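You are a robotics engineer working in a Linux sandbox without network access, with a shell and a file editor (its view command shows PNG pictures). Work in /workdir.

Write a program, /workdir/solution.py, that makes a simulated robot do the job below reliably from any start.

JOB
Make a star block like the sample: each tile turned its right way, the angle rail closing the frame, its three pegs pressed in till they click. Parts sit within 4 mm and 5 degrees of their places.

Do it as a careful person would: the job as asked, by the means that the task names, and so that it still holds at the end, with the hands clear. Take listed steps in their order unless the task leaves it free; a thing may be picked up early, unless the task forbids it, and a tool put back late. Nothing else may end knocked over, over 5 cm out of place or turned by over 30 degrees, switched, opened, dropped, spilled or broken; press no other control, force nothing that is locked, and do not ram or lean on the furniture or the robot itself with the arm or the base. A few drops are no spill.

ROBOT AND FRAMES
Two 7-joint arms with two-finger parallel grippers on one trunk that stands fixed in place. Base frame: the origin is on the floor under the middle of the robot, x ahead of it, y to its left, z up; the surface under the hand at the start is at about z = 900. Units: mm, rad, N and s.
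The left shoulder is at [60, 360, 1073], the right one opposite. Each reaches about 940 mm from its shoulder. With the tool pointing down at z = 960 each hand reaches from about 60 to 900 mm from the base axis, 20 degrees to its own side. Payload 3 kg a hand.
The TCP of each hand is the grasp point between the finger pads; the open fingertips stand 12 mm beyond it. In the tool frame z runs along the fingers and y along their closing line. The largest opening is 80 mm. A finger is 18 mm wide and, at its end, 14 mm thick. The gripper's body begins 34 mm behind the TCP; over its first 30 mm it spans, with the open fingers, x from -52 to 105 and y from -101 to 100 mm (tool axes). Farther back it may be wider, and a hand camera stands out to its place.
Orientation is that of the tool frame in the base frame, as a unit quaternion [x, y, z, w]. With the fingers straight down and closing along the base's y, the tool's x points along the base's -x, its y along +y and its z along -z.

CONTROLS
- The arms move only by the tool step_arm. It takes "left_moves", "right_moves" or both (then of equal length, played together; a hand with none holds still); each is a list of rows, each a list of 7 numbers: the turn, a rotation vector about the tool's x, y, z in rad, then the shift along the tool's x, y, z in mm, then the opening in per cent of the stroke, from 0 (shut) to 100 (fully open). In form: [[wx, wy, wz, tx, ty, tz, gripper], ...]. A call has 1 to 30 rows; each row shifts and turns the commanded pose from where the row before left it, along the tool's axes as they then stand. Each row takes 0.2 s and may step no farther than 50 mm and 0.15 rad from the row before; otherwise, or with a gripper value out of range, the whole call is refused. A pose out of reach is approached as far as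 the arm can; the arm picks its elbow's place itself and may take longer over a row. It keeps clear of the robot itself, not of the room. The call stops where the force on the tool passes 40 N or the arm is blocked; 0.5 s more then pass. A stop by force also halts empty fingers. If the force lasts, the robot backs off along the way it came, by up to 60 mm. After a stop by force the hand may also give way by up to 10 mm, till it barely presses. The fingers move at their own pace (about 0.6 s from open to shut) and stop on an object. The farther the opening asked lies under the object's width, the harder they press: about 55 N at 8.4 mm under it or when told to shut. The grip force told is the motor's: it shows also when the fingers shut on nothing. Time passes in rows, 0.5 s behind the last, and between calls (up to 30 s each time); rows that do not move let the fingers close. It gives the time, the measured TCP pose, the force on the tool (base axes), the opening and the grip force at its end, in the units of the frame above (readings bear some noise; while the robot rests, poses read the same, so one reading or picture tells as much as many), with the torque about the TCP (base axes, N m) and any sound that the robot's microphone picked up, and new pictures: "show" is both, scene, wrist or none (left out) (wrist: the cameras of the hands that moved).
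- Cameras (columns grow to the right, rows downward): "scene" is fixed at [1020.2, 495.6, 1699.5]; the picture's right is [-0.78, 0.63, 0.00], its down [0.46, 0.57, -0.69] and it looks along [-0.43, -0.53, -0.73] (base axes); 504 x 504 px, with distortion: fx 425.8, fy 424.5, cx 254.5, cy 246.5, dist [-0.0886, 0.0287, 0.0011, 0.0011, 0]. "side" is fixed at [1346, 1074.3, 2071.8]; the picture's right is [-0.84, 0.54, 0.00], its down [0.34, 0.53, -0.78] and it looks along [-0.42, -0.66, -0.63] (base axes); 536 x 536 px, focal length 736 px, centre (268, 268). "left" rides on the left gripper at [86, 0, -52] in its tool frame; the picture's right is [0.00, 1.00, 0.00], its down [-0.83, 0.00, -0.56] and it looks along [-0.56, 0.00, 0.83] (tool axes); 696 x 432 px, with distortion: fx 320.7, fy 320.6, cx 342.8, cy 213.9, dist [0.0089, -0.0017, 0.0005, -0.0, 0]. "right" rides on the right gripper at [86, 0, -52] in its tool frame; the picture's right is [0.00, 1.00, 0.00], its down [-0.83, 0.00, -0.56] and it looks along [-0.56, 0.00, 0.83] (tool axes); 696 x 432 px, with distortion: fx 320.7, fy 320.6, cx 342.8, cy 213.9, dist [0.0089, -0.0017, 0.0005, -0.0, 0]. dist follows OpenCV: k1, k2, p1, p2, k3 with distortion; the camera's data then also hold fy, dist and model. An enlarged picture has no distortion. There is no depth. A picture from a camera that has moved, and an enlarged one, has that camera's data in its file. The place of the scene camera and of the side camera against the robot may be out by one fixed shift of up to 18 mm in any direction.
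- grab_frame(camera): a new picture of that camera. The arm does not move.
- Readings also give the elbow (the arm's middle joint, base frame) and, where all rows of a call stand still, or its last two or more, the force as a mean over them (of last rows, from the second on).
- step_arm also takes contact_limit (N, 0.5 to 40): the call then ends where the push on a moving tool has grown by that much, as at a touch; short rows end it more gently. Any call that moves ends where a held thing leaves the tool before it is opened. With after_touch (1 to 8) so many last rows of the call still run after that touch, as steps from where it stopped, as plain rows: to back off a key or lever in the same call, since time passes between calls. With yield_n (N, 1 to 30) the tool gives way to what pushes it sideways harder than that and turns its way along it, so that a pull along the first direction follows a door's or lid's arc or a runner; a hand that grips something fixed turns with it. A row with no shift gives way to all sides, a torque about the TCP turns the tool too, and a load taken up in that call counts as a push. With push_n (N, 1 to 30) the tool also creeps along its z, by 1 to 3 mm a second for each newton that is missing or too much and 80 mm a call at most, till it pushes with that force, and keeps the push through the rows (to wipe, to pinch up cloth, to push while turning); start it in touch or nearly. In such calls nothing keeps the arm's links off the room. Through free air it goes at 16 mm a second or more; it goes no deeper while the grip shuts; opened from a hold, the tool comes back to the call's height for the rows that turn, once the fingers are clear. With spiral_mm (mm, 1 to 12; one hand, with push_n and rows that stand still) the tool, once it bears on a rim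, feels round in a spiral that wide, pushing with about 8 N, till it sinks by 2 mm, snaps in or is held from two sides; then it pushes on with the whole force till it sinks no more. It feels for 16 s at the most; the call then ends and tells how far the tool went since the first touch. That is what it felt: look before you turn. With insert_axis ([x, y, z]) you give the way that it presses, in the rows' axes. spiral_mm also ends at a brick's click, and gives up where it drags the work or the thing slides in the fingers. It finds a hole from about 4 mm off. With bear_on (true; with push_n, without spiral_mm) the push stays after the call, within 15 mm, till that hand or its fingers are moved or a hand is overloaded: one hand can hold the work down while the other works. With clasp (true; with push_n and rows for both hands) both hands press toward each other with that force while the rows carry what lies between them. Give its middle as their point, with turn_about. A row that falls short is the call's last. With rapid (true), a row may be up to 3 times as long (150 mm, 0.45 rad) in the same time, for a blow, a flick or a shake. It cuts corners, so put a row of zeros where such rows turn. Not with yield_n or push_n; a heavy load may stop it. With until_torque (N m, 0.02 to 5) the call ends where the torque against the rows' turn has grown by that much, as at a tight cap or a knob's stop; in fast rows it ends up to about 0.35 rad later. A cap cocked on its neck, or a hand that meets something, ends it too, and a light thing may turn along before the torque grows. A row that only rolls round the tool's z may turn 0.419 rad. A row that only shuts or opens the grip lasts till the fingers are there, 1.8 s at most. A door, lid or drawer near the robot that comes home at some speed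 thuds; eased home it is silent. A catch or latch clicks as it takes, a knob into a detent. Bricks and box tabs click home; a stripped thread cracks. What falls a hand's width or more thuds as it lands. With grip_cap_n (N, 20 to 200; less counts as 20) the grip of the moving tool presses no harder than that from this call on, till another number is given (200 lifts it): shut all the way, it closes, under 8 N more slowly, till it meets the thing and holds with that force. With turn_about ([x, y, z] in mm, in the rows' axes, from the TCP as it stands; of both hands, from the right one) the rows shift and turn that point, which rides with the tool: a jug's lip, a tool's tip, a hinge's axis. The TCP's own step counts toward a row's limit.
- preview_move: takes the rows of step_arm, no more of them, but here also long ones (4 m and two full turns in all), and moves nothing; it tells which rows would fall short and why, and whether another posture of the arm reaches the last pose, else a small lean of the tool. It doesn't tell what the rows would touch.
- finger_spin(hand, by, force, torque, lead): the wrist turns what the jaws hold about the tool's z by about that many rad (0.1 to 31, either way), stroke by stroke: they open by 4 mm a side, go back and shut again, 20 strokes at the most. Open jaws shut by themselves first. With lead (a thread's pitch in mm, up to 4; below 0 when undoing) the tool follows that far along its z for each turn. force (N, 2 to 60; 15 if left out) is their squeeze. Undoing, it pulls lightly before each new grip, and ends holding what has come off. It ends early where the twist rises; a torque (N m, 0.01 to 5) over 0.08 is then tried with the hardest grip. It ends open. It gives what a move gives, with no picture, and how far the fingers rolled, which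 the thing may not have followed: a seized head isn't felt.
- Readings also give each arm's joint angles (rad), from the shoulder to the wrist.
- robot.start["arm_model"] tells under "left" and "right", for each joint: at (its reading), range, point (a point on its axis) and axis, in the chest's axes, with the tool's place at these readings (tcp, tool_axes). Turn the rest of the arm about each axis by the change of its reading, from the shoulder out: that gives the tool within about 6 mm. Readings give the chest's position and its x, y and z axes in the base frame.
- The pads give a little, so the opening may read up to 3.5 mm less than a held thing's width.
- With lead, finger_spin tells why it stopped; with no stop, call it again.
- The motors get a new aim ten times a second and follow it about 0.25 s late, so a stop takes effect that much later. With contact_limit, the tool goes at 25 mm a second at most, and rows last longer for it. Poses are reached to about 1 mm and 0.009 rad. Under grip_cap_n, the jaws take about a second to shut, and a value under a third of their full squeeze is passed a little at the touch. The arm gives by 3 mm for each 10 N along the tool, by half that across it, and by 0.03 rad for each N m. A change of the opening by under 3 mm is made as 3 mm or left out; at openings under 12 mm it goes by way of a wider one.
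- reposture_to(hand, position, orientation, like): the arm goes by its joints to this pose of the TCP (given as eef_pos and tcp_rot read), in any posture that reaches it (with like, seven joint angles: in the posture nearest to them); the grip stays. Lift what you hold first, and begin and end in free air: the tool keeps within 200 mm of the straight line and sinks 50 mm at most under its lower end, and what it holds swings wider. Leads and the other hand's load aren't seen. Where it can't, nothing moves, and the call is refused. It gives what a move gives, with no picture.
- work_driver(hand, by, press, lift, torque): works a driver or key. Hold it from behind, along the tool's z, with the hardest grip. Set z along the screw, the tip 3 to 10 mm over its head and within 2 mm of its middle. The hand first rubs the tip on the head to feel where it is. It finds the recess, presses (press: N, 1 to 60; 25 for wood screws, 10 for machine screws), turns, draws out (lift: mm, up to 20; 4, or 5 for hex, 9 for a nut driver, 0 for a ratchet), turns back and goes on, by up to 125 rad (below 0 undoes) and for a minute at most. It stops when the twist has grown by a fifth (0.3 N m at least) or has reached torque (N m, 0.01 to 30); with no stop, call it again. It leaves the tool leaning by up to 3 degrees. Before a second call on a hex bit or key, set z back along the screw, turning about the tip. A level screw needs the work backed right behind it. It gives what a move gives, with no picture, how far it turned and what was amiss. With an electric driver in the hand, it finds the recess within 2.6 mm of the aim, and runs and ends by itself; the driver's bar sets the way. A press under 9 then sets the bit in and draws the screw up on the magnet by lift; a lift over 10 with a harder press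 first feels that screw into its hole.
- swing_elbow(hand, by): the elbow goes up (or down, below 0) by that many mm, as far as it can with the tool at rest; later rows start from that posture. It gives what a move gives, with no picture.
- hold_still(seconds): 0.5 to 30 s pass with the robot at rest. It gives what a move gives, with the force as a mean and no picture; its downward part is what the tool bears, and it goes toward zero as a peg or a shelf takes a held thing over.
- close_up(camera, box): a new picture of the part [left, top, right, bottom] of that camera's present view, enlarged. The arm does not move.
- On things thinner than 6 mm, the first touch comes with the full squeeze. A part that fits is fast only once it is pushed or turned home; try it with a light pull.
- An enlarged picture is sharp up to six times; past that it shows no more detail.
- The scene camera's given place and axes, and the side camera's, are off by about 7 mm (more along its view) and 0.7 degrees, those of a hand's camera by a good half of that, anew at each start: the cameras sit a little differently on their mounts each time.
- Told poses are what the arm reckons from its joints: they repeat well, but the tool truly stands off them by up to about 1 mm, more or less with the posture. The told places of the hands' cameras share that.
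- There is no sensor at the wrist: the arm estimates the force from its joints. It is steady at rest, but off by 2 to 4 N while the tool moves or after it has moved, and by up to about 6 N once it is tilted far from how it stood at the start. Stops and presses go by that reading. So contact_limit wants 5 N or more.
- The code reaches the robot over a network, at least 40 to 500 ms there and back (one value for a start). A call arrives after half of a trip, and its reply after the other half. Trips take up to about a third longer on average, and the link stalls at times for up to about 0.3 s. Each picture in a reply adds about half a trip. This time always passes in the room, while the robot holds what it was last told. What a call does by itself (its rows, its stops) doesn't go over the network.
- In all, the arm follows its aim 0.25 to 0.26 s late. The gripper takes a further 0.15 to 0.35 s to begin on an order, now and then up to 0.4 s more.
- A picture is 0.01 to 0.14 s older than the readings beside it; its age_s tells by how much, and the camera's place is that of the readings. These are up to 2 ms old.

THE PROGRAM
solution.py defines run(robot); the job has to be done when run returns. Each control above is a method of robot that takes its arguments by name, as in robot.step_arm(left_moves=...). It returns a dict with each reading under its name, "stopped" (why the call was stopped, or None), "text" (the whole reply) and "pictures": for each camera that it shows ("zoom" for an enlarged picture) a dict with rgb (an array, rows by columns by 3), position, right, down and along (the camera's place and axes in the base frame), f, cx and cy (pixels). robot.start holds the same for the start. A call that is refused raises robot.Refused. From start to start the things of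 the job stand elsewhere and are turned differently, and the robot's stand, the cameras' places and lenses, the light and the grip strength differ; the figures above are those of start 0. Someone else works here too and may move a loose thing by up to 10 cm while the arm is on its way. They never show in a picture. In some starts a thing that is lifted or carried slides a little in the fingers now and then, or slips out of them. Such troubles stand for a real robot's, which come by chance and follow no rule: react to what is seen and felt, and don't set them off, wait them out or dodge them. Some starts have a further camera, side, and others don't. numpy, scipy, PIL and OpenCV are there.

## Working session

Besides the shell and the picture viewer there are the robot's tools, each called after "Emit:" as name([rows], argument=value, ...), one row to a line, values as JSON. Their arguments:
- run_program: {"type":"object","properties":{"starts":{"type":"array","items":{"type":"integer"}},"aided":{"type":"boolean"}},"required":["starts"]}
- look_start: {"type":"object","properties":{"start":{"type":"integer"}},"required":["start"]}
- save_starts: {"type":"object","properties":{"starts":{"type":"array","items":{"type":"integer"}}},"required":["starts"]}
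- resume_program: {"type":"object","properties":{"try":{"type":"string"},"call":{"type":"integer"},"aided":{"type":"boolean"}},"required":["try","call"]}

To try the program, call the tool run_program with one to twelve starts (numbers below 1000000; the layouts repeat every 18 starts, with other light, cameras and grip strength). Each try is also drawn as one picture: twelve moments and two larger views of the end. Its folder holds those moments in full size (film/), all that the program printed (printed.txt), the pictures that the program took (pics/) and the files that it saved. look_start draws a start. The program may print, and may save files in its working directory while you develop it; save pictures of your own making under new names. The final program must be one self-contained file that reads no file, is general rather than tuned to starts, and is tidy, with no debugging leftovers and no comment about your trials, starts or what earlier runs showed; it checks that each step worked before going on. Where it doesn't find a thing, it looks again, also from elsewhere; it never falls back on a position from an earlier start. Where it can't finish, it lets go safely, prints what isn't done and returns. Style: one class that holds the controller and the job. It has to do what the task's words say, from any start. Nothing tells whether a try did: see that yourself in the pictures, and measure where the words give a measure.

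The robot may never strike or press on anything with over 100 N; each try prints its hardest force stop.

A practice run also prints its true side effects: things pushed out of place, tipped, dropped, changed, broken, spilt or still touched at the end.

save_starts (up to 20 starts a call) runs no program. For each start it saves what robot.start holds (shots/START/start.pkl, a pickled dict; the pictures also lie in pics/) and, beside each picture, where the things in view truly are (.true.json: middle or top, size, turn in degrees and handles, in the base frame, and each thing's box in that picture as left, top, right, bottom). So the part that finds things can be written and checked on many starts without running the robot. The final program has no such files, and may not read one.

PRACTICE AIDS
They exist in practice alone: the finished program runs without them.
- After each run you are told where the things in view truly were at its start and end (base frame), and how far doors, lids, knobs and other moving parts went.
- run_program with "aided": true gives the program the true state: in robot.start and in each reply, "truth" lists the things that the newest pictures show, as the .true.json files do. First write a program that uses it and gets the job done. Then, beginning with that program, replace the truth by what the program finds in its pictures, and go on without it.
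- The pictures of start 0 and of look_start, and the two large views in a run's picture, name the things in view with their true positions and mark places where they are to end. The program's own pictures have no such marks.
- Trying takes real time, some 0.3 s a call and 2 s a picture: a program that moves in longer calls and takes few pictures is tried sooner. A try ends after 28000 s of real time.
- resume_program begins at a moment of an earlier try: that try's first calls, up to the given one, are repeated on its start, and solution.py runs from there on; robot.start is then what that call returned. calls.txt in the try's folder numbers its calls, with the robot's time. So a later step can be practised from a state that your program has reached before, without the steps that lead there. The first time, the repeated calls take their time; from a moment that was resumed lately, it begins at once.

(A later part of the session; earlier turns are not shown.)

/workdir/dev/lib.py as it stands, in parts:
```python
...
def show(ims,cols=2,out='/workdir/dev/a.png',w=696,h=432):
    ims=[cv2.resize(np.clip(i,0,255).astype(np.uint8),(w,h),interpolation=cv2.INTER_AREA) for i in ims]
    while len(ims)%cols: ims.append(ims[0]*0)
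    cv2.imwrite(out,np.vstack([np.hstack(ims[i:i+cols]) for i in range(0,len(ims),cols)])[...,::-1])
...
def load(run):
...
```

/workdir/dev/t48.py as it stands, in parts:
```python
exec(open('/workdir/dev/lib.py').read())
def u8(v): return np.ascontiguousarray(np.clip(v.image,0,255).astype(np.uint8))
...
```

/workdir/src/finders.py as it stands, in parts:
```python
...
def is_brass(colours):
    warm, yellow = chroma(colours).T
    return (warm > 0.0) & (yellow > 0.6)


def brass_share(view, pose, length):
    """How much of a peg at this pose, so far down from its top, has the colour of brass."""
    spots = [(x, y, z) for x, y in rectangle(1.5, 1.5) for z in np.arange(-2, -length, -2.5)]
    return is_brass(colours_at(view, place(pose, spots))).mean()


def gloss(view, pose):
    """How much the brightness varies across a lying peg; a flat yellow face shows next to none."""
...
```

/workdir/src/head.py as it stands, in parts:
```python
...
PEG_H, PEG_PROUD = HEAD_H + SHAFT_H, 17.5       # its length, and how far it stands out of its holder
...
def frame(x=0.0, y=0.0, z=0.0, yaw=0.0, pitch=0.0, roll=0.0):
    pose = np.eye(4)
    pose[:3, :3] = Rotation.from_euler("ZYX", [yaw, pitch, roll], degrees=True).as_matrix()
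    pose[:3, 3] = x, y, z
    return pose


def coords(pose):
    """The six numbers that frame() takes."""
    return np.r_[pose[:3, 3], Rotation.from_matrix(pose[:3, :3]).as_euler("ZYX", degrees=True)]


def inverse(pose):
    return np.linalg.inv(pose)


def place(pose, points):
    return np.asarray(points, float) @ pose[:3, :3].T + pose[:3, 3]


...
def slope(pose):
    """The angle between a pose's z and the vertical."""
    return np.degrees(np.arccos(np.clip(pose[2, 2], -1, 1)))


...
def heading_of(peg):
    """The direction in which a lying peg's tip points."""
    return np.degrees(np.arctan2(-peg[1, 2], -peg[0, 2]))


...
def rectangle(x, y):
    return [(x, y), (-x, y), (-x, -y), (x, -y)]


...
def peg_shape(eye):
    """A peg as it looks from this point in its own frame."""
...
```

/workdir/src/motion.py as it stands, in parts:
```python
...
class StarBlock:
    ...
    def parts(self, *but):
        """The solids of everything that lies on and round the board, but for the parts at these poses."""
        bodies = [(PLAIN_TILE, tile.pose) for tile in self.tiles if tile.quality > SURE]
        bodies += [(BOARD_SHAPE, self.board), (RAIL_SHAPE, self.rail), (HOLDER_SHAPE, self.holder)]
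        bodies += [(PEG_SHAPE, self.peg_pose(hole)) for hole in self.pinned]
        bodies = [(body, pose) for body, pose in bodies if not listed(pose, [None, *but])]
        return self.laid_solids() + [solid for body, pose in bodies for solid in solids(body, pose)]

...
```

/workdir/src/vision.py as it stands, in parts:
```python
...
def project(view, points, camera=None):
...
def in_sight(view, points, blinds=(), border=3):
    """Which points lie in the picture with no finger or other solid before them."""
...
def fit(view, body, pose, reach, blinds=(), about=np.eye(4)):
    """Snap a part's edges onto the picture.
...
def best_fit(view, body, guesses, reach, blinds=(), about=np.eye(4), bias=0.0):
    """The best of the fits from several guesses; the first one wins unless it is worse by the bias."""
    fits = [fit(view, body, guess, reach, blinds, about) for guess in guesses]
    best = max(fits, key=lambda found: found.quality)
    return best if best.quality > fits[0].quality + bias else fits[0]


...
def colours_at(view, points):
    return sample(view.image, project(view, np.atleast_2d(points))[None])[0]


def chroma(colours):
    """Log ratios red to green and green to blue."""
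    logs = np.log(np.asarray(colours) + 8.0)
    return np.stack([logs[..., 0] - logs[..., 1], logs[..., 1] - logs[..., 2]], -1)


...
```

```bash
cd /workdir && cat dev/lg.sh; for s in 0 2 12 3; do echo == $s; grep -E "TEST DROP (tile|peg|rail)|SLIP|strays|fallen|dropped|fetch|drag|put back|NOT SEATED|survey|no push" runs/022_start$s/log.txt | cut -c1-135 | grep -v "p1[0-9] .*survey"; done
```

```text
#!/bin/bash
# dev/lg.sh RUN [n] : the unusual lines of a log
grep -v "^ *[0-9]* p1[1-6] .* survey\|unwind\|hold \(0.9\|1.0\)\|  down\|grasp .* False\|board 0.9\|board 1.0\|push \[\|seat (.*) \[\|take .*\] [01]\.[0-9]*$\|cal \|mount\|sample\|SOUND\|STOP .* force on the tool ch\|it sank and bears again, or is held fro \[" /workdir/runs/$1/log.txt | head -${2:-60} | cut -c1-${3:-170}
== 0
  157 p24 c82 strays ['blue'] [796.1 -378.4 903.0 179.8 0.0 0.0 100.0]
  243 p33 c133 SLIP [581.2 -27.0 941.2 108.8 -0.0 -0.2]
  248 p34 c135 strays ['blue'] [580.7 -28.1 900.0 -70.7 0.0 0.0 100.0] [568.6 -158.9 905.3 -166.3 -3.6 21.6 58.3]
      c169 TEST DROP tile row 0
      c237 TEST DROP tile row 1
  438 p50 c238 SLIP [641.6 -190.3 964.7 97.5 -0.2 -0.1]
  442 p51 c240 strays ['blue'] [583.6 -237.8 900.0 -162.7 0.0 0.0 100.0]
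  558 p64 c308 SLIP [734.1 -201.9 967.8 -30.5 35.9 0.1]
  560 p65 c310 strays ['blue'] [688.6 -190.2 917.0 171.1 0.0 0.0 97.6]
  628 p72 c349 fetch right [891.4 -394.8 921.6 -45.8 -20.0 0.0] [580.3 -235.3 918.6 -45.8 -20.0 -0.0]
      c356 TEST DROP tile row 2
  641 p73 c357 SLIP [893.2 -394.1 946.4 -45.4 -19.9 -0.1]
  643 p74 c359 strays ['blue'] [893.6 -396.0 903.0 -90.4 0.0 0.0 100.0] [893.6 -396.0 903.0 -90.4 0.0 0.0 100.0] [796.0 -377.9 903.0 17
  647 p75 c361 fetch right [890.6 -393.0 921.6 -45.4 -20.0 -0.0] [580.3 -235.4 918.6 -45.4 -20.0 0.0]
  709 p80 c395 survey -60 -150 3 [] True True
      c402 TEST DROP tile row 1
  722 p81 c403 SLIP [791.7 -377.6 945.5 -0.1 -10.1 -0.2]
  724 p82 c405 strays ['blue'] [796.1 -377.4 903.0 179.9 0.0 0.0 100.0]
      c475 TEST DROP peg row 0
  841 p96 c476 SLIP [581.5 230.6 982.9 6.1 -0.0 -0.1]
  844 p97 c478 fallen
  851 p98 c480 fallen
      c491 TEST DROP peg row 17
== 2
      c145 TEST DROP tile row 1
  290 p33 c146 SLIP [467.0 -282.7 941.9 -1.9 0.0 -0.0]
  292 p34 c148 strays ['red'] [464.2 -280.9 900.0 -91.3 0.0 0.0 100.0]
      c279 TEST DROP tile row 2
  551 p56 c280 SLIP [794.6 -344.3 944.2 -89.8 0.2 -0.1]
  554 p57 c282 strays ['blue'] [797.6 -346.3 903.0 -90.2 0.0 0.0 100.0] [797.6 -346.3 903.0 -90.2 0.0 0.0 100.0]
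      c389 TEST DROP rail row 12
  763 p76 c390 SLIP [558.0 -175.1 979.6 87.1 -0.1 0.2]
  767 p78 c393 dropped rail [569.1 -222.3 918.9 2.0 3.3 -0.6]
  780 p80 c397 survey -60 -150 0 [] False True
  785 p81 c399 survey -90 190 0 [] False True
  789 p82 c401 survey -190 380 0 [] False True
  793 p83 c403 survey 100 160 0 [] False True
  798 p84 c405 survey 100 -200 2 [] False True
  802 p85 c407 survey -200 -150 2 [] False True
  807 p86 c409 survey -200 130 2 [] False True
  811 p87 c411 survey -60 -150 2 [] True True
      c505 TEST DROP peg row 6
== 12
      c100 TEST DROP tile row 2
  195 p26 c101 SLIP [617.5 -169.3 965.2 88.2 -0.2 0.1]
  198 p27 c103 strays ['plain'] [546.1 -95.0 896.4 5.8 9.7 5.4 87.0] [548.9 -96.8 900.0 5.6 0.0 0.0 82.4] [551.6 -94.5 896.3 -178.4 32.
      c167 TEST DROP tile row 8
  314 p38 c168 SLIP [735.9 -313.5 963.3 -0.0 0.0 -0.1]
  316 p39 c170 strays ['red'] [735.3 -314.1 917.0 179.3 0.0 0.0 88.1] [735.4 -314.1 917.0 179.4 0.0 0.0 85.7] [731.5 -313.6 915.0 -178.
      c256 TEST DROP tile row 3
      c330 TEST DROP tile row 3
      c366 TEST DROP rail row 4
  659 p73 c367 SLIP [729.9 -379.3 979.8 141.1 0.3 -0.0]
  664 p75 c370 dropped rail [802.7 -408.5 935.7 65.9 9.3 -0.7]
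      c421 TEST DROP peg row 0
  764 p85 c422 SLIP [525.6 69.1 995.7 0.8 0.1 -0.1]
  764 p85 c422 SLIP [525.6 69.1 995.7 0.8 0.1 -0.1]
  777 p89 c430 fallen
  779 p90 c432 fallen
  783 p91 c434 fallen
  784 p92 c436 fallen
      c472 TEST DROP peg row 0
  842 p99 c473 SLIP [513.1 109.5 995.8 1.0 0.0 -0.0]
  842 p99 c473 SLIP [513.1 109.5 995.8 1.0 0.0 -0.0]
  855 p103 c481 fallen
  857 p104 c483 fallen
  861 p105 c485 fallen
  862 p106 c487 fallen [528.3 37.0 908.0 -74.4 -82.2 -3.2 192.6]
  862 p106 c487 fetch right [529.8 30.1 913.8 102.4 0.0 0.0] [619.9 -485.0 917.0 102.3 1.7 0.4]
  888 p108 c501 fallen [619.3 -478.7 911.2 103.1 -86.7 178.4 172.2] [618.5 -473.1 941.1 -82.3 -77.6 1.6 159.4]
  897 p110 c505 fallen [619.2 -478.6 911.1 103.3 -86.9 178.5 172.3]
  906 p112 c509 fallen [619.4 -478.3 911.1 103.7 -87.5 177.6 176.0]
  914 p114 c513 fallen [619.1 -478.4 911.2 103.0 -86.3 178.7 177.8]
  923 p116 c517 fallen [618.1 -471.9 941.2 -81.8 -79.9 1.3 157.6]
  932 p118 c521 fallen
  934 p119 c523 fallen
  937 p120 c525 fallen
  939 p121 c527 fallen
  941 p122 c529 fallen
  944 p123 c531 fallen [619.5 -478.5 911.2 118.6 -88.5 163.3 184.8] [618.8 -473.0 941.3 -81.8 -80.5 2.8 159.7]
== 3
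      c250 TEST DROP tile row 15
  437 p51 c251 SLIP [626.2 -285.3 964.7 89.5 0.2 -0.1]
  440 p52 c253 strays ['blue'] [601.3 -245.7 917.0 94.9 0.0 0.0 100.0]
      c265 TEST DROP tile row 1
  462 p55 c266 SLIP [641.6 -303.5 955.9 179.9 0.0 -0.0]
  462 p55 c266 SLIP [641.6 -303.5 955.9 179.9 0.0 -0.0]
  468 p56 c268 strays ['blue'] [641.5 -304.1 917.0 89.7 0.0 0.0 85.7] [641.5 -304.1 917.0 89.7 0.0 0.0 85.7] [641.0 -309.0 936.1 88.9 3
      c393 TEST DROP peg row 0
  678 p80 c394 SLIP [503.7 90.8 995.8 10.9 -0.0 -0.1]
  678 p80 c394 SLIP [503.7 90.8 995.8 10.9 -0.0 -0.1]
  690 p84 c402 fallen
  691 p85 c404 fallen
  695 p86 c406 fallen
  697 p87 c408 fallen
      c445 TEST DROP peg row 2
```

```bash
cd /workdir && for s in 9 5; do echo == $s; awk '/rail seat/{f=1} f' runs/022_start$s/log.txt | grep -vE "board|STOP|stands|SOUND|unwind" | cut -c1-150 | awk '!(/fallen$/ && p ~ /fallen$/) {print} {p=$0}'; done
```

```text
== 9
  721 p83 c406   rail seat 0.95 [18.9 2.2 11.3 2.4 19.1 9.8]
  728 p83 c409   push [602.2 -172.4 924.3 89.8 0.0 0.0] False [-0.7 -0.4 0.4 -0.2 0.2 0.0] [-3.4 -0.9 2.2]
  734 p84 c412   rail seat 0.96 [-0.1 3.0 -1.6 3.0 -0.1 4.4]
  739 p84 c415   push [667.0 -237.1 924.3 -0.2 0.0 0.0] False [0.6 -1.3 0.8 -0.1 -0.2 0.2] [-1.0 -6.2 1.0]
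  743 p85 c418   rail seat 0.92 [-1.0 -0.7 -1.3 -0.7 -1.0 -0.3]
  750 p87 c422 peg right [506.5 218.1 937.4 -6.4 0.0 0.0] [-1.5 -0.6 0.0 0.0 0.0 0.0] 1.00 58 1.00 0.20
  754 p87 c425   grasp 33.00 False 13.90 48.20
  763 p88 c431   aim 2 0.79 [0.1 0.4 0.6 -0.0 -0.7 -0.6] 0.81 13 [0.5 0.3]
  768 p88 c434   lower [0.6 -0.9 -10.3 0.0 -0.3 -0.2] [3.0 -1.8 3.9]
  780 p89 c440   press right [776.8 -215.0 957.7 0.0 0.0 0.0] 1 -0.30 [-5.5 -1.8 22.8]
  782 p90 c443   rail seat 0.74 [-0.5 -0.3 -0.6 -0.3 -0.5 -0.2]
  789 p92 c447 peg right [512.0 265.0 937.4 -6.4 0.0 0.0] [-0.7 -0.5 0.0 -0.0 0.0 0.0] 0.93 54 1.00 0.21
  793 p92 c450   grasp 33.00 False 13.90 47.80
      c454 TEST DROP peg row 3
  801 p92 c455 SLIP [556.7 90.9 996.0 -4.2 0.1 0.1]
  801 p92 c455 SLIP [556.7 90.9 996.0 -4.2 0.1 0.1]
  810 p95 c461   rail seat 0.72 [0.4 0.0 0.0 0.0 0.4 0.5]
  813 p96 c463 fallen
  834 p101 c473 peg right [516.8 312.2 938.1 53.6 -5.0 -0.0] [-0.2 -1.2 0.0 0.0 0.0 0.0] 0.92 44 0.90 0.71
  839 p101 c476   grasp 33.00 False 13.90 47.80
      c480 TEST DROP peg row 10
  847 p101 c481 SLIP [616.2 -161.6 995.4 59.0 -5.3 -0.0]
  847 p101 c481 SLIP [616.2 -161.6 995.4 59.0 -5.3 -0.0]
  856 p104 c487   rail seat 0.73 [-0.1 -0.3 -0.3 -0.3 -0.1 0.0]
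  857 p105 c489 fallen
  860 p106 c491 fallen [552.8 104.0 911.1 105.7 -88.7 -1.8 187.0]
  869 p107 c494 peg left [552.5 105.1 920.2 -76.1 50.0 0.0] None 0.65 43 1.00 1.02
  873 p108 c496 fallen
  895 p117 c514 fallen [552.1 105.1 908.1 -74.9 -88.1 -179.8 194.4] [550.4 99.0 941.1 105.0 -76.7 0.4 164.8]
  900 p118 c516 peg left [551.8 106.2 917.6 -74.7 50.0 0.0] [0.0 -0.2 0.4 -0.0 0.0 -0.4] 0.73 48 1.00 1.01
  904 p118 c519   grasp 33.00 False 13.50 48.20
  918 p119 c528   lower [0.0 0.5 -0.4 0.5 0.1 0.1] [0.0 1.1 -2.6]
  926 p119 c530   spiral [-2.5 2.5 -16.0 -0.5 -0.9 -0.8] stopped in row 3 (left hand): it sank and bears again, or is held from two sides; the command
  951 p121 c540   press right [625.0 -214.0 957.7 0.0 0.0 0.0] 1 -0.30 [-5.1 -6.1 26.0]
  960 p123 c545 fallen
== 5
  860 p85 c426   rail seat 0.96 [19.1 2.4 11.3 2.6 19.3 10.2]
  869 p85 c429   push [654.3 -123.2 924.3 90.6 0.0 0.0] False [-0.9 0.3 1.1 0.1 -0.2 0.1] [-3.1 0.1 3.9]
  876 p86 c432   rail seat 0.96 [0.0 2.7 -1.2 2.7 0.0 3.9]
  882 p86 c435   push [719.4 -187.3 924.3 0.6 0.0 0.0] False [0.3 -1.2 0.4 -0.1 -0.0 -0.2] [0.1 -3.4 1.2]
  887 p87 c438   rail seat 0.96 [-0.2 -0.3 -0.8 -0.3 -0.2 0.3]
  893 p89 c442 peg right [578.6 267.0 938.1 34.9 -5.0 0.0] [-0.8 1.0 0.0 0.0 0.0 0.0] 0.98 47 0.95 0.21
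  897 p89 c445   grasp 33.00 False 13.80 59.60
      c449 TEST DROP peg row 2
  904 p89 c450 SLIP [641.1 157.3 996.2 33.9 -4.9 0.1]
  904 p89 c450 SLIP [641.1 157.3 996.2 33.9 -4.9 0.1]
  913 p92 c456   rail seat 1.00 [-0.4 -0.4 -0.9 -0.4 -0.4 0.1]
  916 p93 c458 fallen [617.3 199.9 908.0 145.7 -89.5 155.4 162.1]
  916 p93 c458 fetch right [621.0 193.7 915.6 -58.9 -5.0 0.0] [560.1 -137.3 914.7 -58.9 1.4 0.2]
  919 p94 c460 peg right [621.0 193.7 915.6 -58.9 -5.0 0.0] None 0.61 39 0.70 0.51
  921 p95 c462 fallen [618.7 199.3 910.8 -60.1 -84.1 -3.5 153.9]
  928 p97 c466 peg right [574.4 314.3 939.3 64.9 -15.0 0.0] [-0.4 1.7 0.0 0.0 0.0 0.0] 0.85 41 0.75 0.54
  932 p97 c469   grasp 33.00 False 13.80 59.90
  942 p98 c475   aim 2 0.81 [-0.6 -0.1 0.2 0.0 4.2 -0.2] 0.94 15 [-0.2 -0.5]
  948 p99 c480   aim 2 0.80 [5.5 0.4 0.4 -0.0 -5.4 0.6] 0.88 14 [-0.2 -0.0]
  953 p100 c485   aim 2 0.75 [-1.4 -0.4 0.3 -0.0 0.2 -0.6] 0.94 15 [-0.0 0.0]
      c488 TEST DROP peg row 0
  958 p100 c489 SLIP [827.4 -166.7 969.6 60.5 -14.2 0.0]
  958 p100 c489   lower [0.3 -0.7 2.5 0.2 -0.2 0.3] [0.7 -0.3 0.4]
  958 p100 c489 SLIP [827.4 -166.7 969.6 60.5 -14.2 0.0]
  958 p100 c489 SLIP [827.4 -166.7 969.6 60.5 -14.2 0.0]
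  968 p103 c495   rail seat 1.00 [-0.4 -0.3 -0.8 -0.3 -0.4 0.1]
  970 p104 c497 fallen
  991 p111 c511 fallen [633.4 166.1 911.0 120.6 -88.0 -1.0 171.5] [640.5 161.3 941.0 120.1 -83.7 3.0 163.5]
  993 p112 c513 fallen [634.8 166.3 911.0 -52.7 -89.5 174.0 183.1]
  995 p113 c515 fallen
 1003 p114 c518 peg right [634.2 167.3 920.4 -58.6 50.0 -0.0] [-0.0 0.9 -0.7 0.0 0.0 -0.3] 0.86 57 0.93 0.64
 1008 p114 c521   grasp 33.00 False 13.30 59.00
 1023 p115 c530   lower [-0.3 -0.3 -13.0 0.2 0.4 -0.1] [-1.7 -1.6 2.7]
 1035 p116 c536   press right [828.7 -163.7 957.7 0.0 0.0 0.0] 1 0.10 [-3.6 -2.1 24.6]
 1040 p117 c539   rail seat 0.98 [-0.1 -0.3 -0.2 -0.3 -0.1 -0.3]
 1053 p119 c544 peg left [570.1 361.6 938.8 4.9 -10.0 -0.0] [1.4 -0.7 0.0 -0.0 0.0 0.0] 0.92 44 1.00 0.40
 1058 p119 c547   grasp 33.00 False 13.80 58.70
 1067 p120 c553   aim 0 0.76 [0.5 0.3 -0.0 -0.0 -0.4 -0.2] 0.94 15 [0.1 0.1]
 1071 p120 c556   lower [1.2 -0.5 -9.6 -0.1 -0.5 0.4] [2.9 -2.4 7.1]
 1090 p121 c563   press right [677.5 -164.8 957.7 0.0 0.0 0.0] 1 -0.70 [-2.0 -0.9 2.9]
 1104 p123 c570 fallen
 1158 p140 c604 fallen [825.6 -153.6 940.9 110.5 -87.7 3.2 153.9]
 1158 p140 c604 fetch right [822.7 -147.0 948.2 113.8 -5.0 0.0] [569.7 -156.1 914.8 113.8 -1.3 0.1]
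 1162 p141 c606 peg right [822.7 -147.0 948.2 113.8 -5.0 0.0] None 0.59 33 0.73 0.49
 1168 p142 c608 fallen [808.6 -121.0 941.1 111.3 -88.0 -179.5 189.3]
 1176 p143 c610 peg right [809.0 -122.1 950.6 111.8 50.0 0.0] None 0.80 53 0.71 1.08
 1182 p144 c612 fallen [809.1 -120.9 941.2 -66.5 -88.9 -2.1 191.3]
 1189 p145 c614 peg right [809.5 -122.0 950.4 111.4 50.0 0.0] None 0.91 60 0.73 1.08
 1196 p146 c616 fallen [808.8 -120.9 941.1 -66.8 -88.7 -2.1 194.8]
 1203 p147 c618 peg right [809.3 -122.0 950.3 111.2 50.0 0.0] None 0.92 61 0.70 1.03
 1210 p148 c620 fallen [809.1 -120.9 941.1 -66.8 -88.8 -1.9 191.3]
 1217 p149 c622 peg right [809.5 -122.0 950.3 111.3 50.0 -0.0] None 0.95 63 0.73 1.05
 1224 p150 c624 fallen [809.0 -121.1 941.1 -67.4 -88.3 -1.0 187.7]
 1231 p151 c626 peg right [809.4 -122.2 950.2 111.6 50.0 0.0] None 0.91 60 0.71 1.02
 1238 p152 c628 fallen [808.8 -121.0 941.1 -66.8 -88.7 -1.7 193.0]
 1245 p153 c630 peg right [809.3 -122.2 950.3 111.5 50.0 0.0] None 0.94 62 0.71 1.10
 1252 p154 c632 fallen [809.0 -120.9 941.1 -66.9 -88.6 -1.7 194.8]
 1259 p155 c634 peg right [809.4 -122.0 950.2 111.3 50.0 -0.0] None 0.94 62 0.71 0.99
 1266 p156 c636 fallen [809.0 -121.1 941.1 -66.7 -88.8 -2.0 191.3]
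 1273 p157 c638 peg right [809.4 -122.3 950.2 111.3 50.0 0.0] None 0.97 64 0.71 0.88
```

```bash
cd /workdir && cat > dev/t49.py <<'EOF'
exec(open('/workdir/dev/lib.py').read())
def u8(v): return np.ascontiguousarray(np.clip(v.image,0,255).astype(np.uint8))
ims=[]
for run,ks in (('022_start9',(105,107,108,123)),('022_start5',(94,104,145,140)),('022_start12',(109,))):
    g=load(run)
    for k in ks:
        v,j=g(k); im=u8(v); cv2.putText(im,f'{run} {k}',(5,20),0,0.6,(255,255,0),2); ims.append(im)
show(ims,3,w=560,h=348)
EOF
python3 dev/t49.py; awk '/p106 c487/{f=1} f' runs/022_start12/log.txt | grep -E "peg|grasp|lower|press|aim|down" | cut -c1-160
```

```text
  866 p107 c489 peg right [529.8 30.1 913.8 102.4 0.0 0.0] [0.0 -0.2 1.9 0.0 0.0 1.0] 0.92 55 1.00 1.07
  871 p107 c492   grasp 33.00 False 13.40 46.00
  881 p107 c497   down [-0.1 -0.2 -0.2 0.2 -0.1 0.1] [0.4 -1.5 1.5]
  892 p109 c503 peg right [619.6 -479.8 920.9 101.5 50.0 0.0] None 0.59 39 0.91 1.16
  901 p111 c507 peg right [619.4 -479.7 920.8 101.8 50.0 0.0] None 0.61 40 0.88 1.18
  910 p113 c511 peg right [619.6 -479.5 920.7 101.2 50.0 0.0] None 0.65 43 0.89 1.18
  919 p115 c515 peg right [619.4 -479.5 920.9 101.7 50.0 0.0] None 0.62 41 0.91 1.18
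  928 p117 c519 peg right [618.3 -472.9 949.3 99.5 50.0 -0.0] None 0.34 22 0.62 0.84
  948 p124 c533 peg right [619.8 -479.7 920.6 101.9 50.0 0.0] [0.0 -0.1 0.3 0.0 0.0 0.4] 0.74 49 0.84 1.03
  952 p124 c536   grasp 33.00 False 13.40 46.10
  966 p125 c545   lower [-1.1 -0.2 -0.5 -0.4 -0.4 -0.5] [-0.4 -2.2 0.7]
  988 p126 c554   press right [625.8 -364.5 957.7 0.0 0.0 0.0] 1 -0.30 [0.7 0.5 3.4]
  995 p128 c559 peg right [501.0 199.7 937.4 1.0 0.0 0.0] [0.8 -0.2 0.0 0.0 0.0 0.0] 0.98 57 1.00 0.39
  999 p128 c562   grasp 33.00 False 13.90 45.90
 1008 p129 c568   aim 1 0.83 [0.9 -0.3 0.1 -0.0 -0.2 -0.3] 0.81 13 [-0.7 -1.2]
 1013 p129 c571   lower [0.6 0.3 -13.2 -0.0 -0.4 -0.4] [4.0 -0.7 3.7]
 1025 p130 c577   press right [626.1 -213.1 957.7 0.0 0.0 0.0] 1 -0.60 [-1.7 -1.0 3.8]
```

View /workdir/dev/a.png

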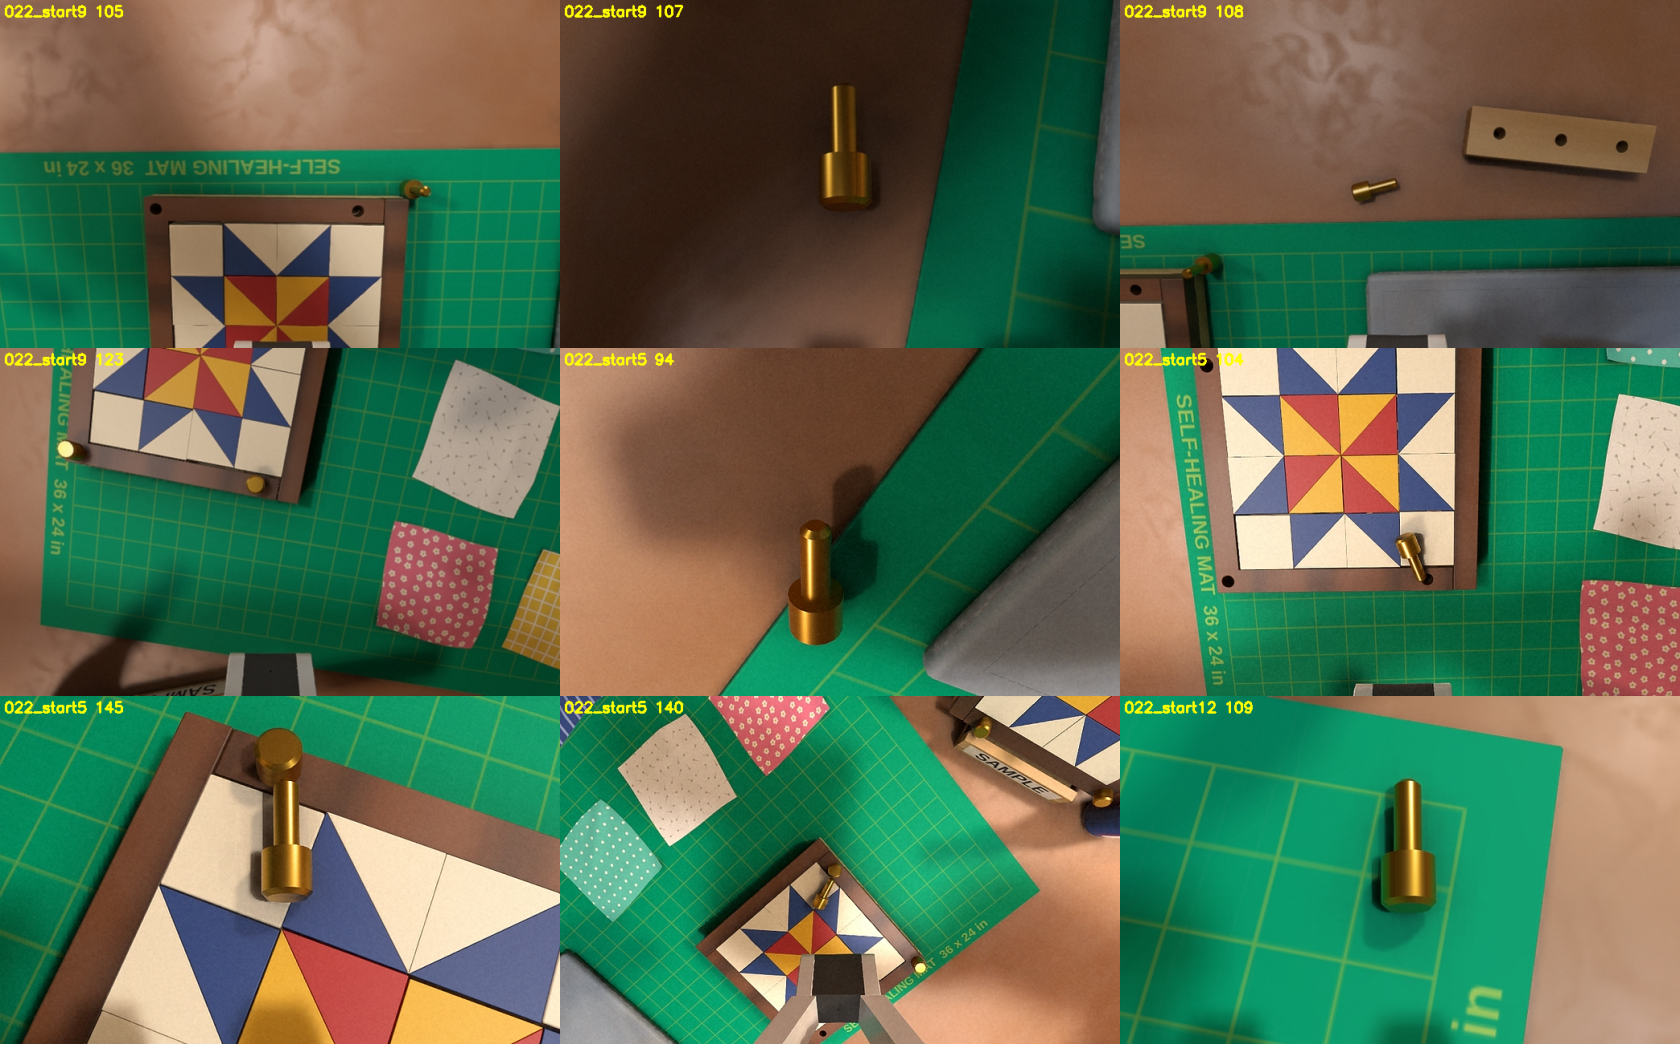

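```bash
cd /workdir && cat > dev/t50.py <<'EOF'
exec(open('/workdir/dev/lib.py').read())
UP=lambda x,y,z: frame(x,y,z,0,180)
CASES=[('022_start9',range(96,119),frame(552.1,105.1,907.7,105.1,-89)),
       ('022_start9',range(102,124),UP(612,-22,903)),
       ('022_start5',range(90,96),UP(622,194,903)),
       ('022_start5',range(101,115),frame(634.5,166.3,910.7,124,-89)),
       ('022_start5',range(101,116),frame(812,-135,941,130,-85)),
       ('022_start5',range(117,150),frame(809,-121,940.7,113,-89)),
       ('022_start12',range(100,108),frame(528.3,37,907.7,-74.4,-88)),
       ('022_start12',range(108,125),frame(619.3,-478.5,910.7,103,-89))]
if __name__=='__main__':
  for run,ks,pose in CASES:
    g=load(run); print(run,coords(pose)[:3])
    for k in ks:
        v,j=g(k); mid=place(pose,[[0,0,0],[0,0,-PEG_H]])
        if not in_sight(v,mid,j.parts(),10).all(): continue
        up=slope(pose)>135
        gs=[pose@frame(a,b) for a in (0,-6,6) for b in (0,-6,6)] if up else [pose@frame(0,a,b,0,0,c) for a in (0,-5,5) for b in (0,-6,6) for c in (0,-15,15)]
        reach=[4,4,0,0,0,0] if up else [0,3,3,0,4,8]
        f=best_fit(v,peg_shape(place(inverse(pose),v.eye)),gs,reach,j.parts())
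        f=fit(v,peg_shape(place(inverse(f.pose),v.eye)),f.pose,np.minimum(reach,1),j.parts())
        print('  ',k,int(np.linalg.norm(v.eye-pose[:3,3])),int(v.focal[0]),'q %.2f n %d brass %.2f gloss %.2f'%(f.quality,f.count,brass_share(v,f.pose,PEG_H),gloss(v,f.pose)),f.pose[:3,3].round(1),round(heading_of(f.pose)),round(slope(f.pose)))
EOF
python3 dev/t50.py
```

```text
022_start9 [552.1 105.1 907.7]
   96 285 339 q 0.75 n 33 brass 0.54 gloss 0.51 [551.9 104.2 907.6] 98 87
   97 335 326 q 0.93 n 51 brass 1.00 gloss 1.08 [552.2 105.2 907.5] 105 91
   98 323 326 q 0.89 n 39 brass 0.68 gloss 0.49 [552.8 104.2 907.7] 105 87
   99 358 339 q 0.96 n 50 brass 1.00 gloss 1.24 [552.7 104.6 907.7] 105 90
   100 305 326 q 0.92 n 55 brass 0.75 gloss 0.53 [552.2 105.5 907.7] 106 91
   106 292 376 q 0.83 n 45 brass 1.00 gloss 0.76 [552.7 105.1 907.7] 105 91
   107 158 705 q 0.77 n 51 brass 1.00 gloss 0.91 [552.7 105.4 907.7] 105 88
   108 282 424 q 0.92 n 48 brass 0.55 gloss 0.57 [552.  104.8 907.7] 105 89
   109 339 424 q 0.95 n 57 brass 1.00 gloss 1.31 [552.  104.8 907.7] 105 90
   110 352 424 q 0.97 n 58 brass 1.00 gloss 1.34 [552.  105.2 907.7] 105 91
   111 320 332 q 0.81 n 34 brass 0.46 gloss 0.59 [551.5 104.6 907.6] 97 88
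   114 286 403 q 0.88 n 51 brass 1.00 gloss 1.12 [552.2 105.4 907.7] 105 92
   116 338 369 q 0.86 n 55 brass 1.00 gloss 0.87 [552.1 105.1 907.7] 105 89
   117 283 426 q 0.94 n 51 brass 1.00 gloss 0.89 [552.1 105.1 907.7] 105 92
   118 157 696 q 0.80 n 53 brass 1.00 gloss 1.00 [552.4 104.9 907.7] 105 90
022_start9 [612. -22. 903.]
   105 305 435 q 0.88 n 51 brass 1.00 gloss 0.66 [610.3 -17.1 903. ] -180 180
   106 295 376 q 0.81 n 30 brass 0.95 gloss 0.68 [609.9 -16.9 903. ] -180 180
   108 338 424 q 0.86 n 44 brass 0.48 gloss 0.26 [609.3 -16.7 903. ] -180 180
   111 365 332 q 0.85 n 44 brass 0.59 gloss 0.34 [609.6 -16.4 903. ] -180 180
   116 300 369 q 0.89 n 34 brass 0.68 gloss 0.41 [609.6 -16.7 903. ] -180 180
   117 311 426 q 0.82 n 36 brass 0.66 gloss 0.46 [609.6 -16.7 903. ] -180 180
022_start5 [622. 194. 903.]
   93 283 326 q 0.56 n 20 brass 0.91 gloss 0.65 [620.7 193.8 903. ] -180 180
   94 157 747 q 0.57 n 29 brass 0.09 gloss 0.33 [623.  197.4 903. ] -180 180
   95 286 326 q 0.70 n 26 brass 0.00 gloss 0.00 [628.9 189.8 903. ] -180 180
022_start5 [634.5 166.3 910.7]
   106 279 334 q 0.86 n 43 brass 0.79 gloss 0.26 [633.1 166.3 910.5] 121 92
   107 315 456 q 0.84 n 43 brass 0.71 gloss 0.67 [635.  166.5 910.7] 122 91
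   108 322 340 q 0.80 n 41 brass 0.68 gloss 0.65 [635.7 166.4 910.5] 124 90
   111 323 326 q 0.80 n 37 brass 0.91 gloss 0.75 [633.4 166.2 910.7] 120 89
   112 333 428 q 0.90 n 47 brass 0.95 gloss 0.87 [634.7 166.2 910.7] 121 91
   113 357 428 q 0.93 n 54 brass 0.84 gloss 0.81 [635.4 166.5 910.7] 123 91
   114 157 632 q 0.91 n 60 brass 0.93 gloss 0.65 [633.7 166.4 910.7] 121 90
022_start5 [ 812. -135.  941.]
   102 182 646 q 0.62 n 36 brass 0.59 gloss 0.09 [ 810.1 -130.8  940.6] 114 85
   103 249 330 q 0.81 n 42 brass 0.50 gloss 0.82 [ 816.3 -145.4  941.9] 109 87
   104 246 424 q 0.57 n 24 brass 0.30 gloss 0.88 [ 817.2 -146.4  942.1] 116 84
   109 286 326 q 0.70 n 35 brass 0.21 gloss 0.62 [ 816.7 -144.5  941.9] 115 85
022_start5 [ 809.  -121.   940.7]
   117 242 328 q 0.65 n 33 brass 0.04 gloss 0.19 [ 815.9 -122.7  940.8] 102 89
   128 358 332 q 0.74 n 32 brass 0.00 gloss 0.29 [ 806.4 -115.1  940.5] 96 99
   129 360 368 q 0.77 n 30 brass 0.18 gloss 0.17 [ 810.4 -125.4  940.8] 91 83
   134 261 371 q 0.55 n 31 brass 0.59 gloss 0.85 [ 810.3 -132.2  940.9] 100 90
   135 260 368 q 0.61 n 31 brass 0.00 gloss 0.00 [ 803.  -119.9  940.6] 126 87
   140 300 326 q 0.78 n 38 brass 0.80 gloss 0.50 [ 810.8 -132.2  940.9] 100 89
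   142 246 425 q 0.57 n 24 brass 0.00 gloss 0.02 [ 812.2 -114.8  940.6] 92 88
   143 157 663 q 0.56 n 29 brass 0.11 gloss 0.22 [ 811.6 -126.8  940.8] 91 85
   144 252 425 q 0.67 n 35 brass 0.93 gloss 0.06 [ 805.3 -112.9  940.5] 94 92
   145 156 665 q 0.56 n 28 brass 0.57 gloss 0.03 [ 804.8 -126.8  940.7] 93 83
   146 251 425 q 0.62 n 32 brass 0.09 gloss 0.36 [ 809.5 -126.1  940.8] 126 88
   147 157 671 q 0.50 n 26 brass 0.11 gloss 0.18 [ 811.1 -126.6  940.8] 91 85
   148 252 427 q 0.65 n 30 brass 0.57 gloss 0.02 [ 804.8 -127.   940.8] 92 84
   149 157 669 q 0.56 n 29 brass 0.11 gloss 0.20 [ 812.  -126.7  940.8] 93 84
022_start12 [528.3  37.  907.7]
   103 304 368 q 0.94 n 58 brass 0.73 gloss 0.58 [528.2  36.6 907.7] -78 82
   104 305 367 q 0.92 n 57 brass 0.82 gloss 0.62 [528.4  36.5 907.7] -78 81
   105 319 329 q 0.96 n 51 brass 0.98 gloss 0.91 [528.7  36.9 907.7] -77 82
   106 320 328 q 0.92 n 49 brass 0.98 gloss 0.89 [528.4  37.  907.7] -78 83
   107 157 733 q 0.88 n 53 brass 1.00 gloss 1.06 [527.6  39.2 907.8] -77 81
022_start12 [ 619.3 -478.5  910.7]
   108 278 425 q 0.74 n 37 brass 0.00 gloss 0.00 [ 626.5 -475.5  910.7] 87 88
   110 279 424 q 0.62 n 30 brass 0.00 gloss 0.00 [ 626.2 -474.8  910.7] 86 90
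   112 279 424 q 0.66 n 33 brass 0.00 gloss 0.00 [ 615.6 -475.3  910.6] 95 86
   114 279 424 q 0.64 n 32 brass 0.18 gloss 0.96 [ 617.4 -488.1  910.9] 102 84
   116 279 424 q 0.69 n 36 brass 0.00 gloss 0.00 [ 626.1 -474.5  910.7] 86 91
   117 186 757 q 0.50 n 24 brass 0.00 gloss 0.00 [ 613.3 -475.4  910.6] 91 86
   118 281 424 q 0.58 n 28 brass 0.00 gloss 0.00 [ 615.8 -475.2  910.6] 95 87
   119 340 423 q 0.64 n 37 brass 0.00 gloss 0.00 [ 615.2 -471.8  910.7] 94 80
   123 319 334 q 0.80 n 35 brass 0.00 gloss 0.00 [ 627.5 -475.1  910.7] 88 87
```

```bash
cd /workdir && sed -i "s/frame(809,-121,940.7,113,-89)/frame(809,-121,940.7,-67,-89)/; s/frame(619.3,-478.5,910.7,103,-89)/frame(619.3,-478.5,910.7,-77,-89)/; s/UP(612,-22,903)/UP(609.6,-16.7,903)/; s/frame(812,-135,941,130,-85)/frame(816.5,-145,941.9,112,-86)/" dev/t50.py && cat > dev/t51.py <<'EOF'
src=open('/workdir/dev/t50.py').read().split("if __name__")[0]; exec(src)
ims=[]; allc=[]
for run,ks,pose in CASES:
    g=load(run); n=0
    for k in ks:
        v,j=g(k); mid=place(pose,[[0,0,0],[0,0,-PEG_H]])
        if not in_sight(v,mid,j.parts(),10).all(): continue
        up=slope(pose)>135
        reach=[4,4,0,0,0,0] if up else [0,3,3,0,4,8]
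        f=fit(v,peg_shape(place(inverse(pose),v.eye)),pose,reach,j.parts())
        spots = [(x, y, z) for x, y in rectangle(1.5, 1.5) for z in np.arange(-2, -PEG_H, -2.5)]
        col=colours_at(v,place(f.pose,spots)); c=chroma(col); b=is_brass(col)
        if b.mean()<0.75 and len(ims)<24 and n<4:
            n+=1
            p=project(v,place(f.pose,[0,0,-PEG_H/2])); r=v.focal[0]*30/np.linalg.norm(v.eye-pose[:3,3])
            M=np.array([[r/100,0,p[0]-r],[0,r/100,p[1]-r]])
            im=np.ascontiguousarray(np.clip(cv2.warpAffine(v.image,M,(200,200),flags=cv2.WARP_INVERSE_MAP|cv2.INTER_CUBIC),0,255).astype(np.uint8))
            cv2.putText(im,'%d q%.2f b%.2f'%(k,f.quality,b.mean()),(2,12),0,0.45,(255,255,0),1); ims.append(im)
            print(run,k,round(f.quality,2),round(b.mean(),2),np.percentile(c[~b],[15,50,85],axis=0).T.round(2).tolist(),np.median(col[~b],0))
show(ims,8,w=200,h=200)
EOF
python3 dev/t51.py
```

```text
022_start9 96 0.71 0.54 [[0.1, 0.13, 0.31], [0.31, 0.36, 0.46]] [217.44 190.66 127.99]
022_start9 98 0.86 0.57 [[0.11, 0.14, 0.15], [0.32, 0.4, 0.48]] [217.14 186.83 120.04]
022_start9 100 0.92 0.73 [[0.14, 0.19, 0.22], [0.34, 0.47, 0.54]] [158.87 128.3   79.37]
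022_start9 108 0.92 0.55 [[0.1, 0.21, 0.23], [0.3, 0.5, 0.56]] [148.95 119.34  69.1 ]
022_start9 108 0.86 0.48 [[-0.73, -0.32, -0.11], [1.16, 1.24, 1.35]] [34.51 52.59  9.24]
022_start9 111 0.85 0.59 [[-0.69, -0.34, -0.08], [1.05, 1.13, 1.21]] [32.82 55.15 11.91]
022_start9 116 0.89 0.68 [[-0.26, -0.19, -0.04], [0.83, 0.94, 1.02]] [45.97 57.19 17.18]
022_start9 117 0.82 0.66 [[-0.46, -0.3, -0.1], [0.94, 1.07, 1.16]] [33.8  50.45 12.02]
022_start5 94 0.51 0.04 [[-1.62, -1.4, -0.23], [0.37, 0.42, 0.55]] [ 3.82 34.21 19.88]
022_start5 107 0.86 0.71 [[0.05, 0.1, 0.18], [0.34, 0.38, 0.5]] [240.52 217.45 146.97]
022_start5 108 0.8 0.64 [[0.02, 0.14, 0.21], [0.32, 0.4, 0.5]] [232.13 207.34 133.86]
022_start5 101 0.38 0.32 [[-0.13, 0.06, 0.1], [-0.34, 0.15, 0.2]] [170.59 159.56 136.61]
022_start5 102 0.62 0.57 [[-0.17, 0.14, 0.18], [-0.4, 0.19, 0.25]] [155.24 129.4   98.97]
022_start5 103 0.78 0.5 [[-0.0, 0.19, 0.21], [-0.21, 0.22, 0.27]] [101.62  82.75  78.55]
022_start5 104 0.62 0.32 [[-0.11, 0.06, 0.18], [-0.36, -0.14, 0.45]] [ 93.73  87.66 125.39]
022_start5 129 0.94 0.71 [[-0.0, 0.02, 0.14], [0.27, 0.29, 0.49]] [254.25 250.13 182.36]
022_start5 134 0.87 0.52 [[0.01, 0.09, 0.13], [0.27, 0.39, 0.45]] [229.77 210.02 139.26]
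022_start5 143 0.95 0.73 [[-0.0, 0.0, 0.0], [0.23, 0.27, 0.39]] [254.29 254.25 191.85]
022_start5 145 0.95 0.73 [[0.01, 0.01, 0.02], [0.22, 0.29, 0.39]] [254.29 252.09 184.55]
022_start12 103 0.93 0.66 [[-0.01, 0.0, 0.2], [0.28, 0.37, 0.56]] [249.11 247.89 172.76]
```

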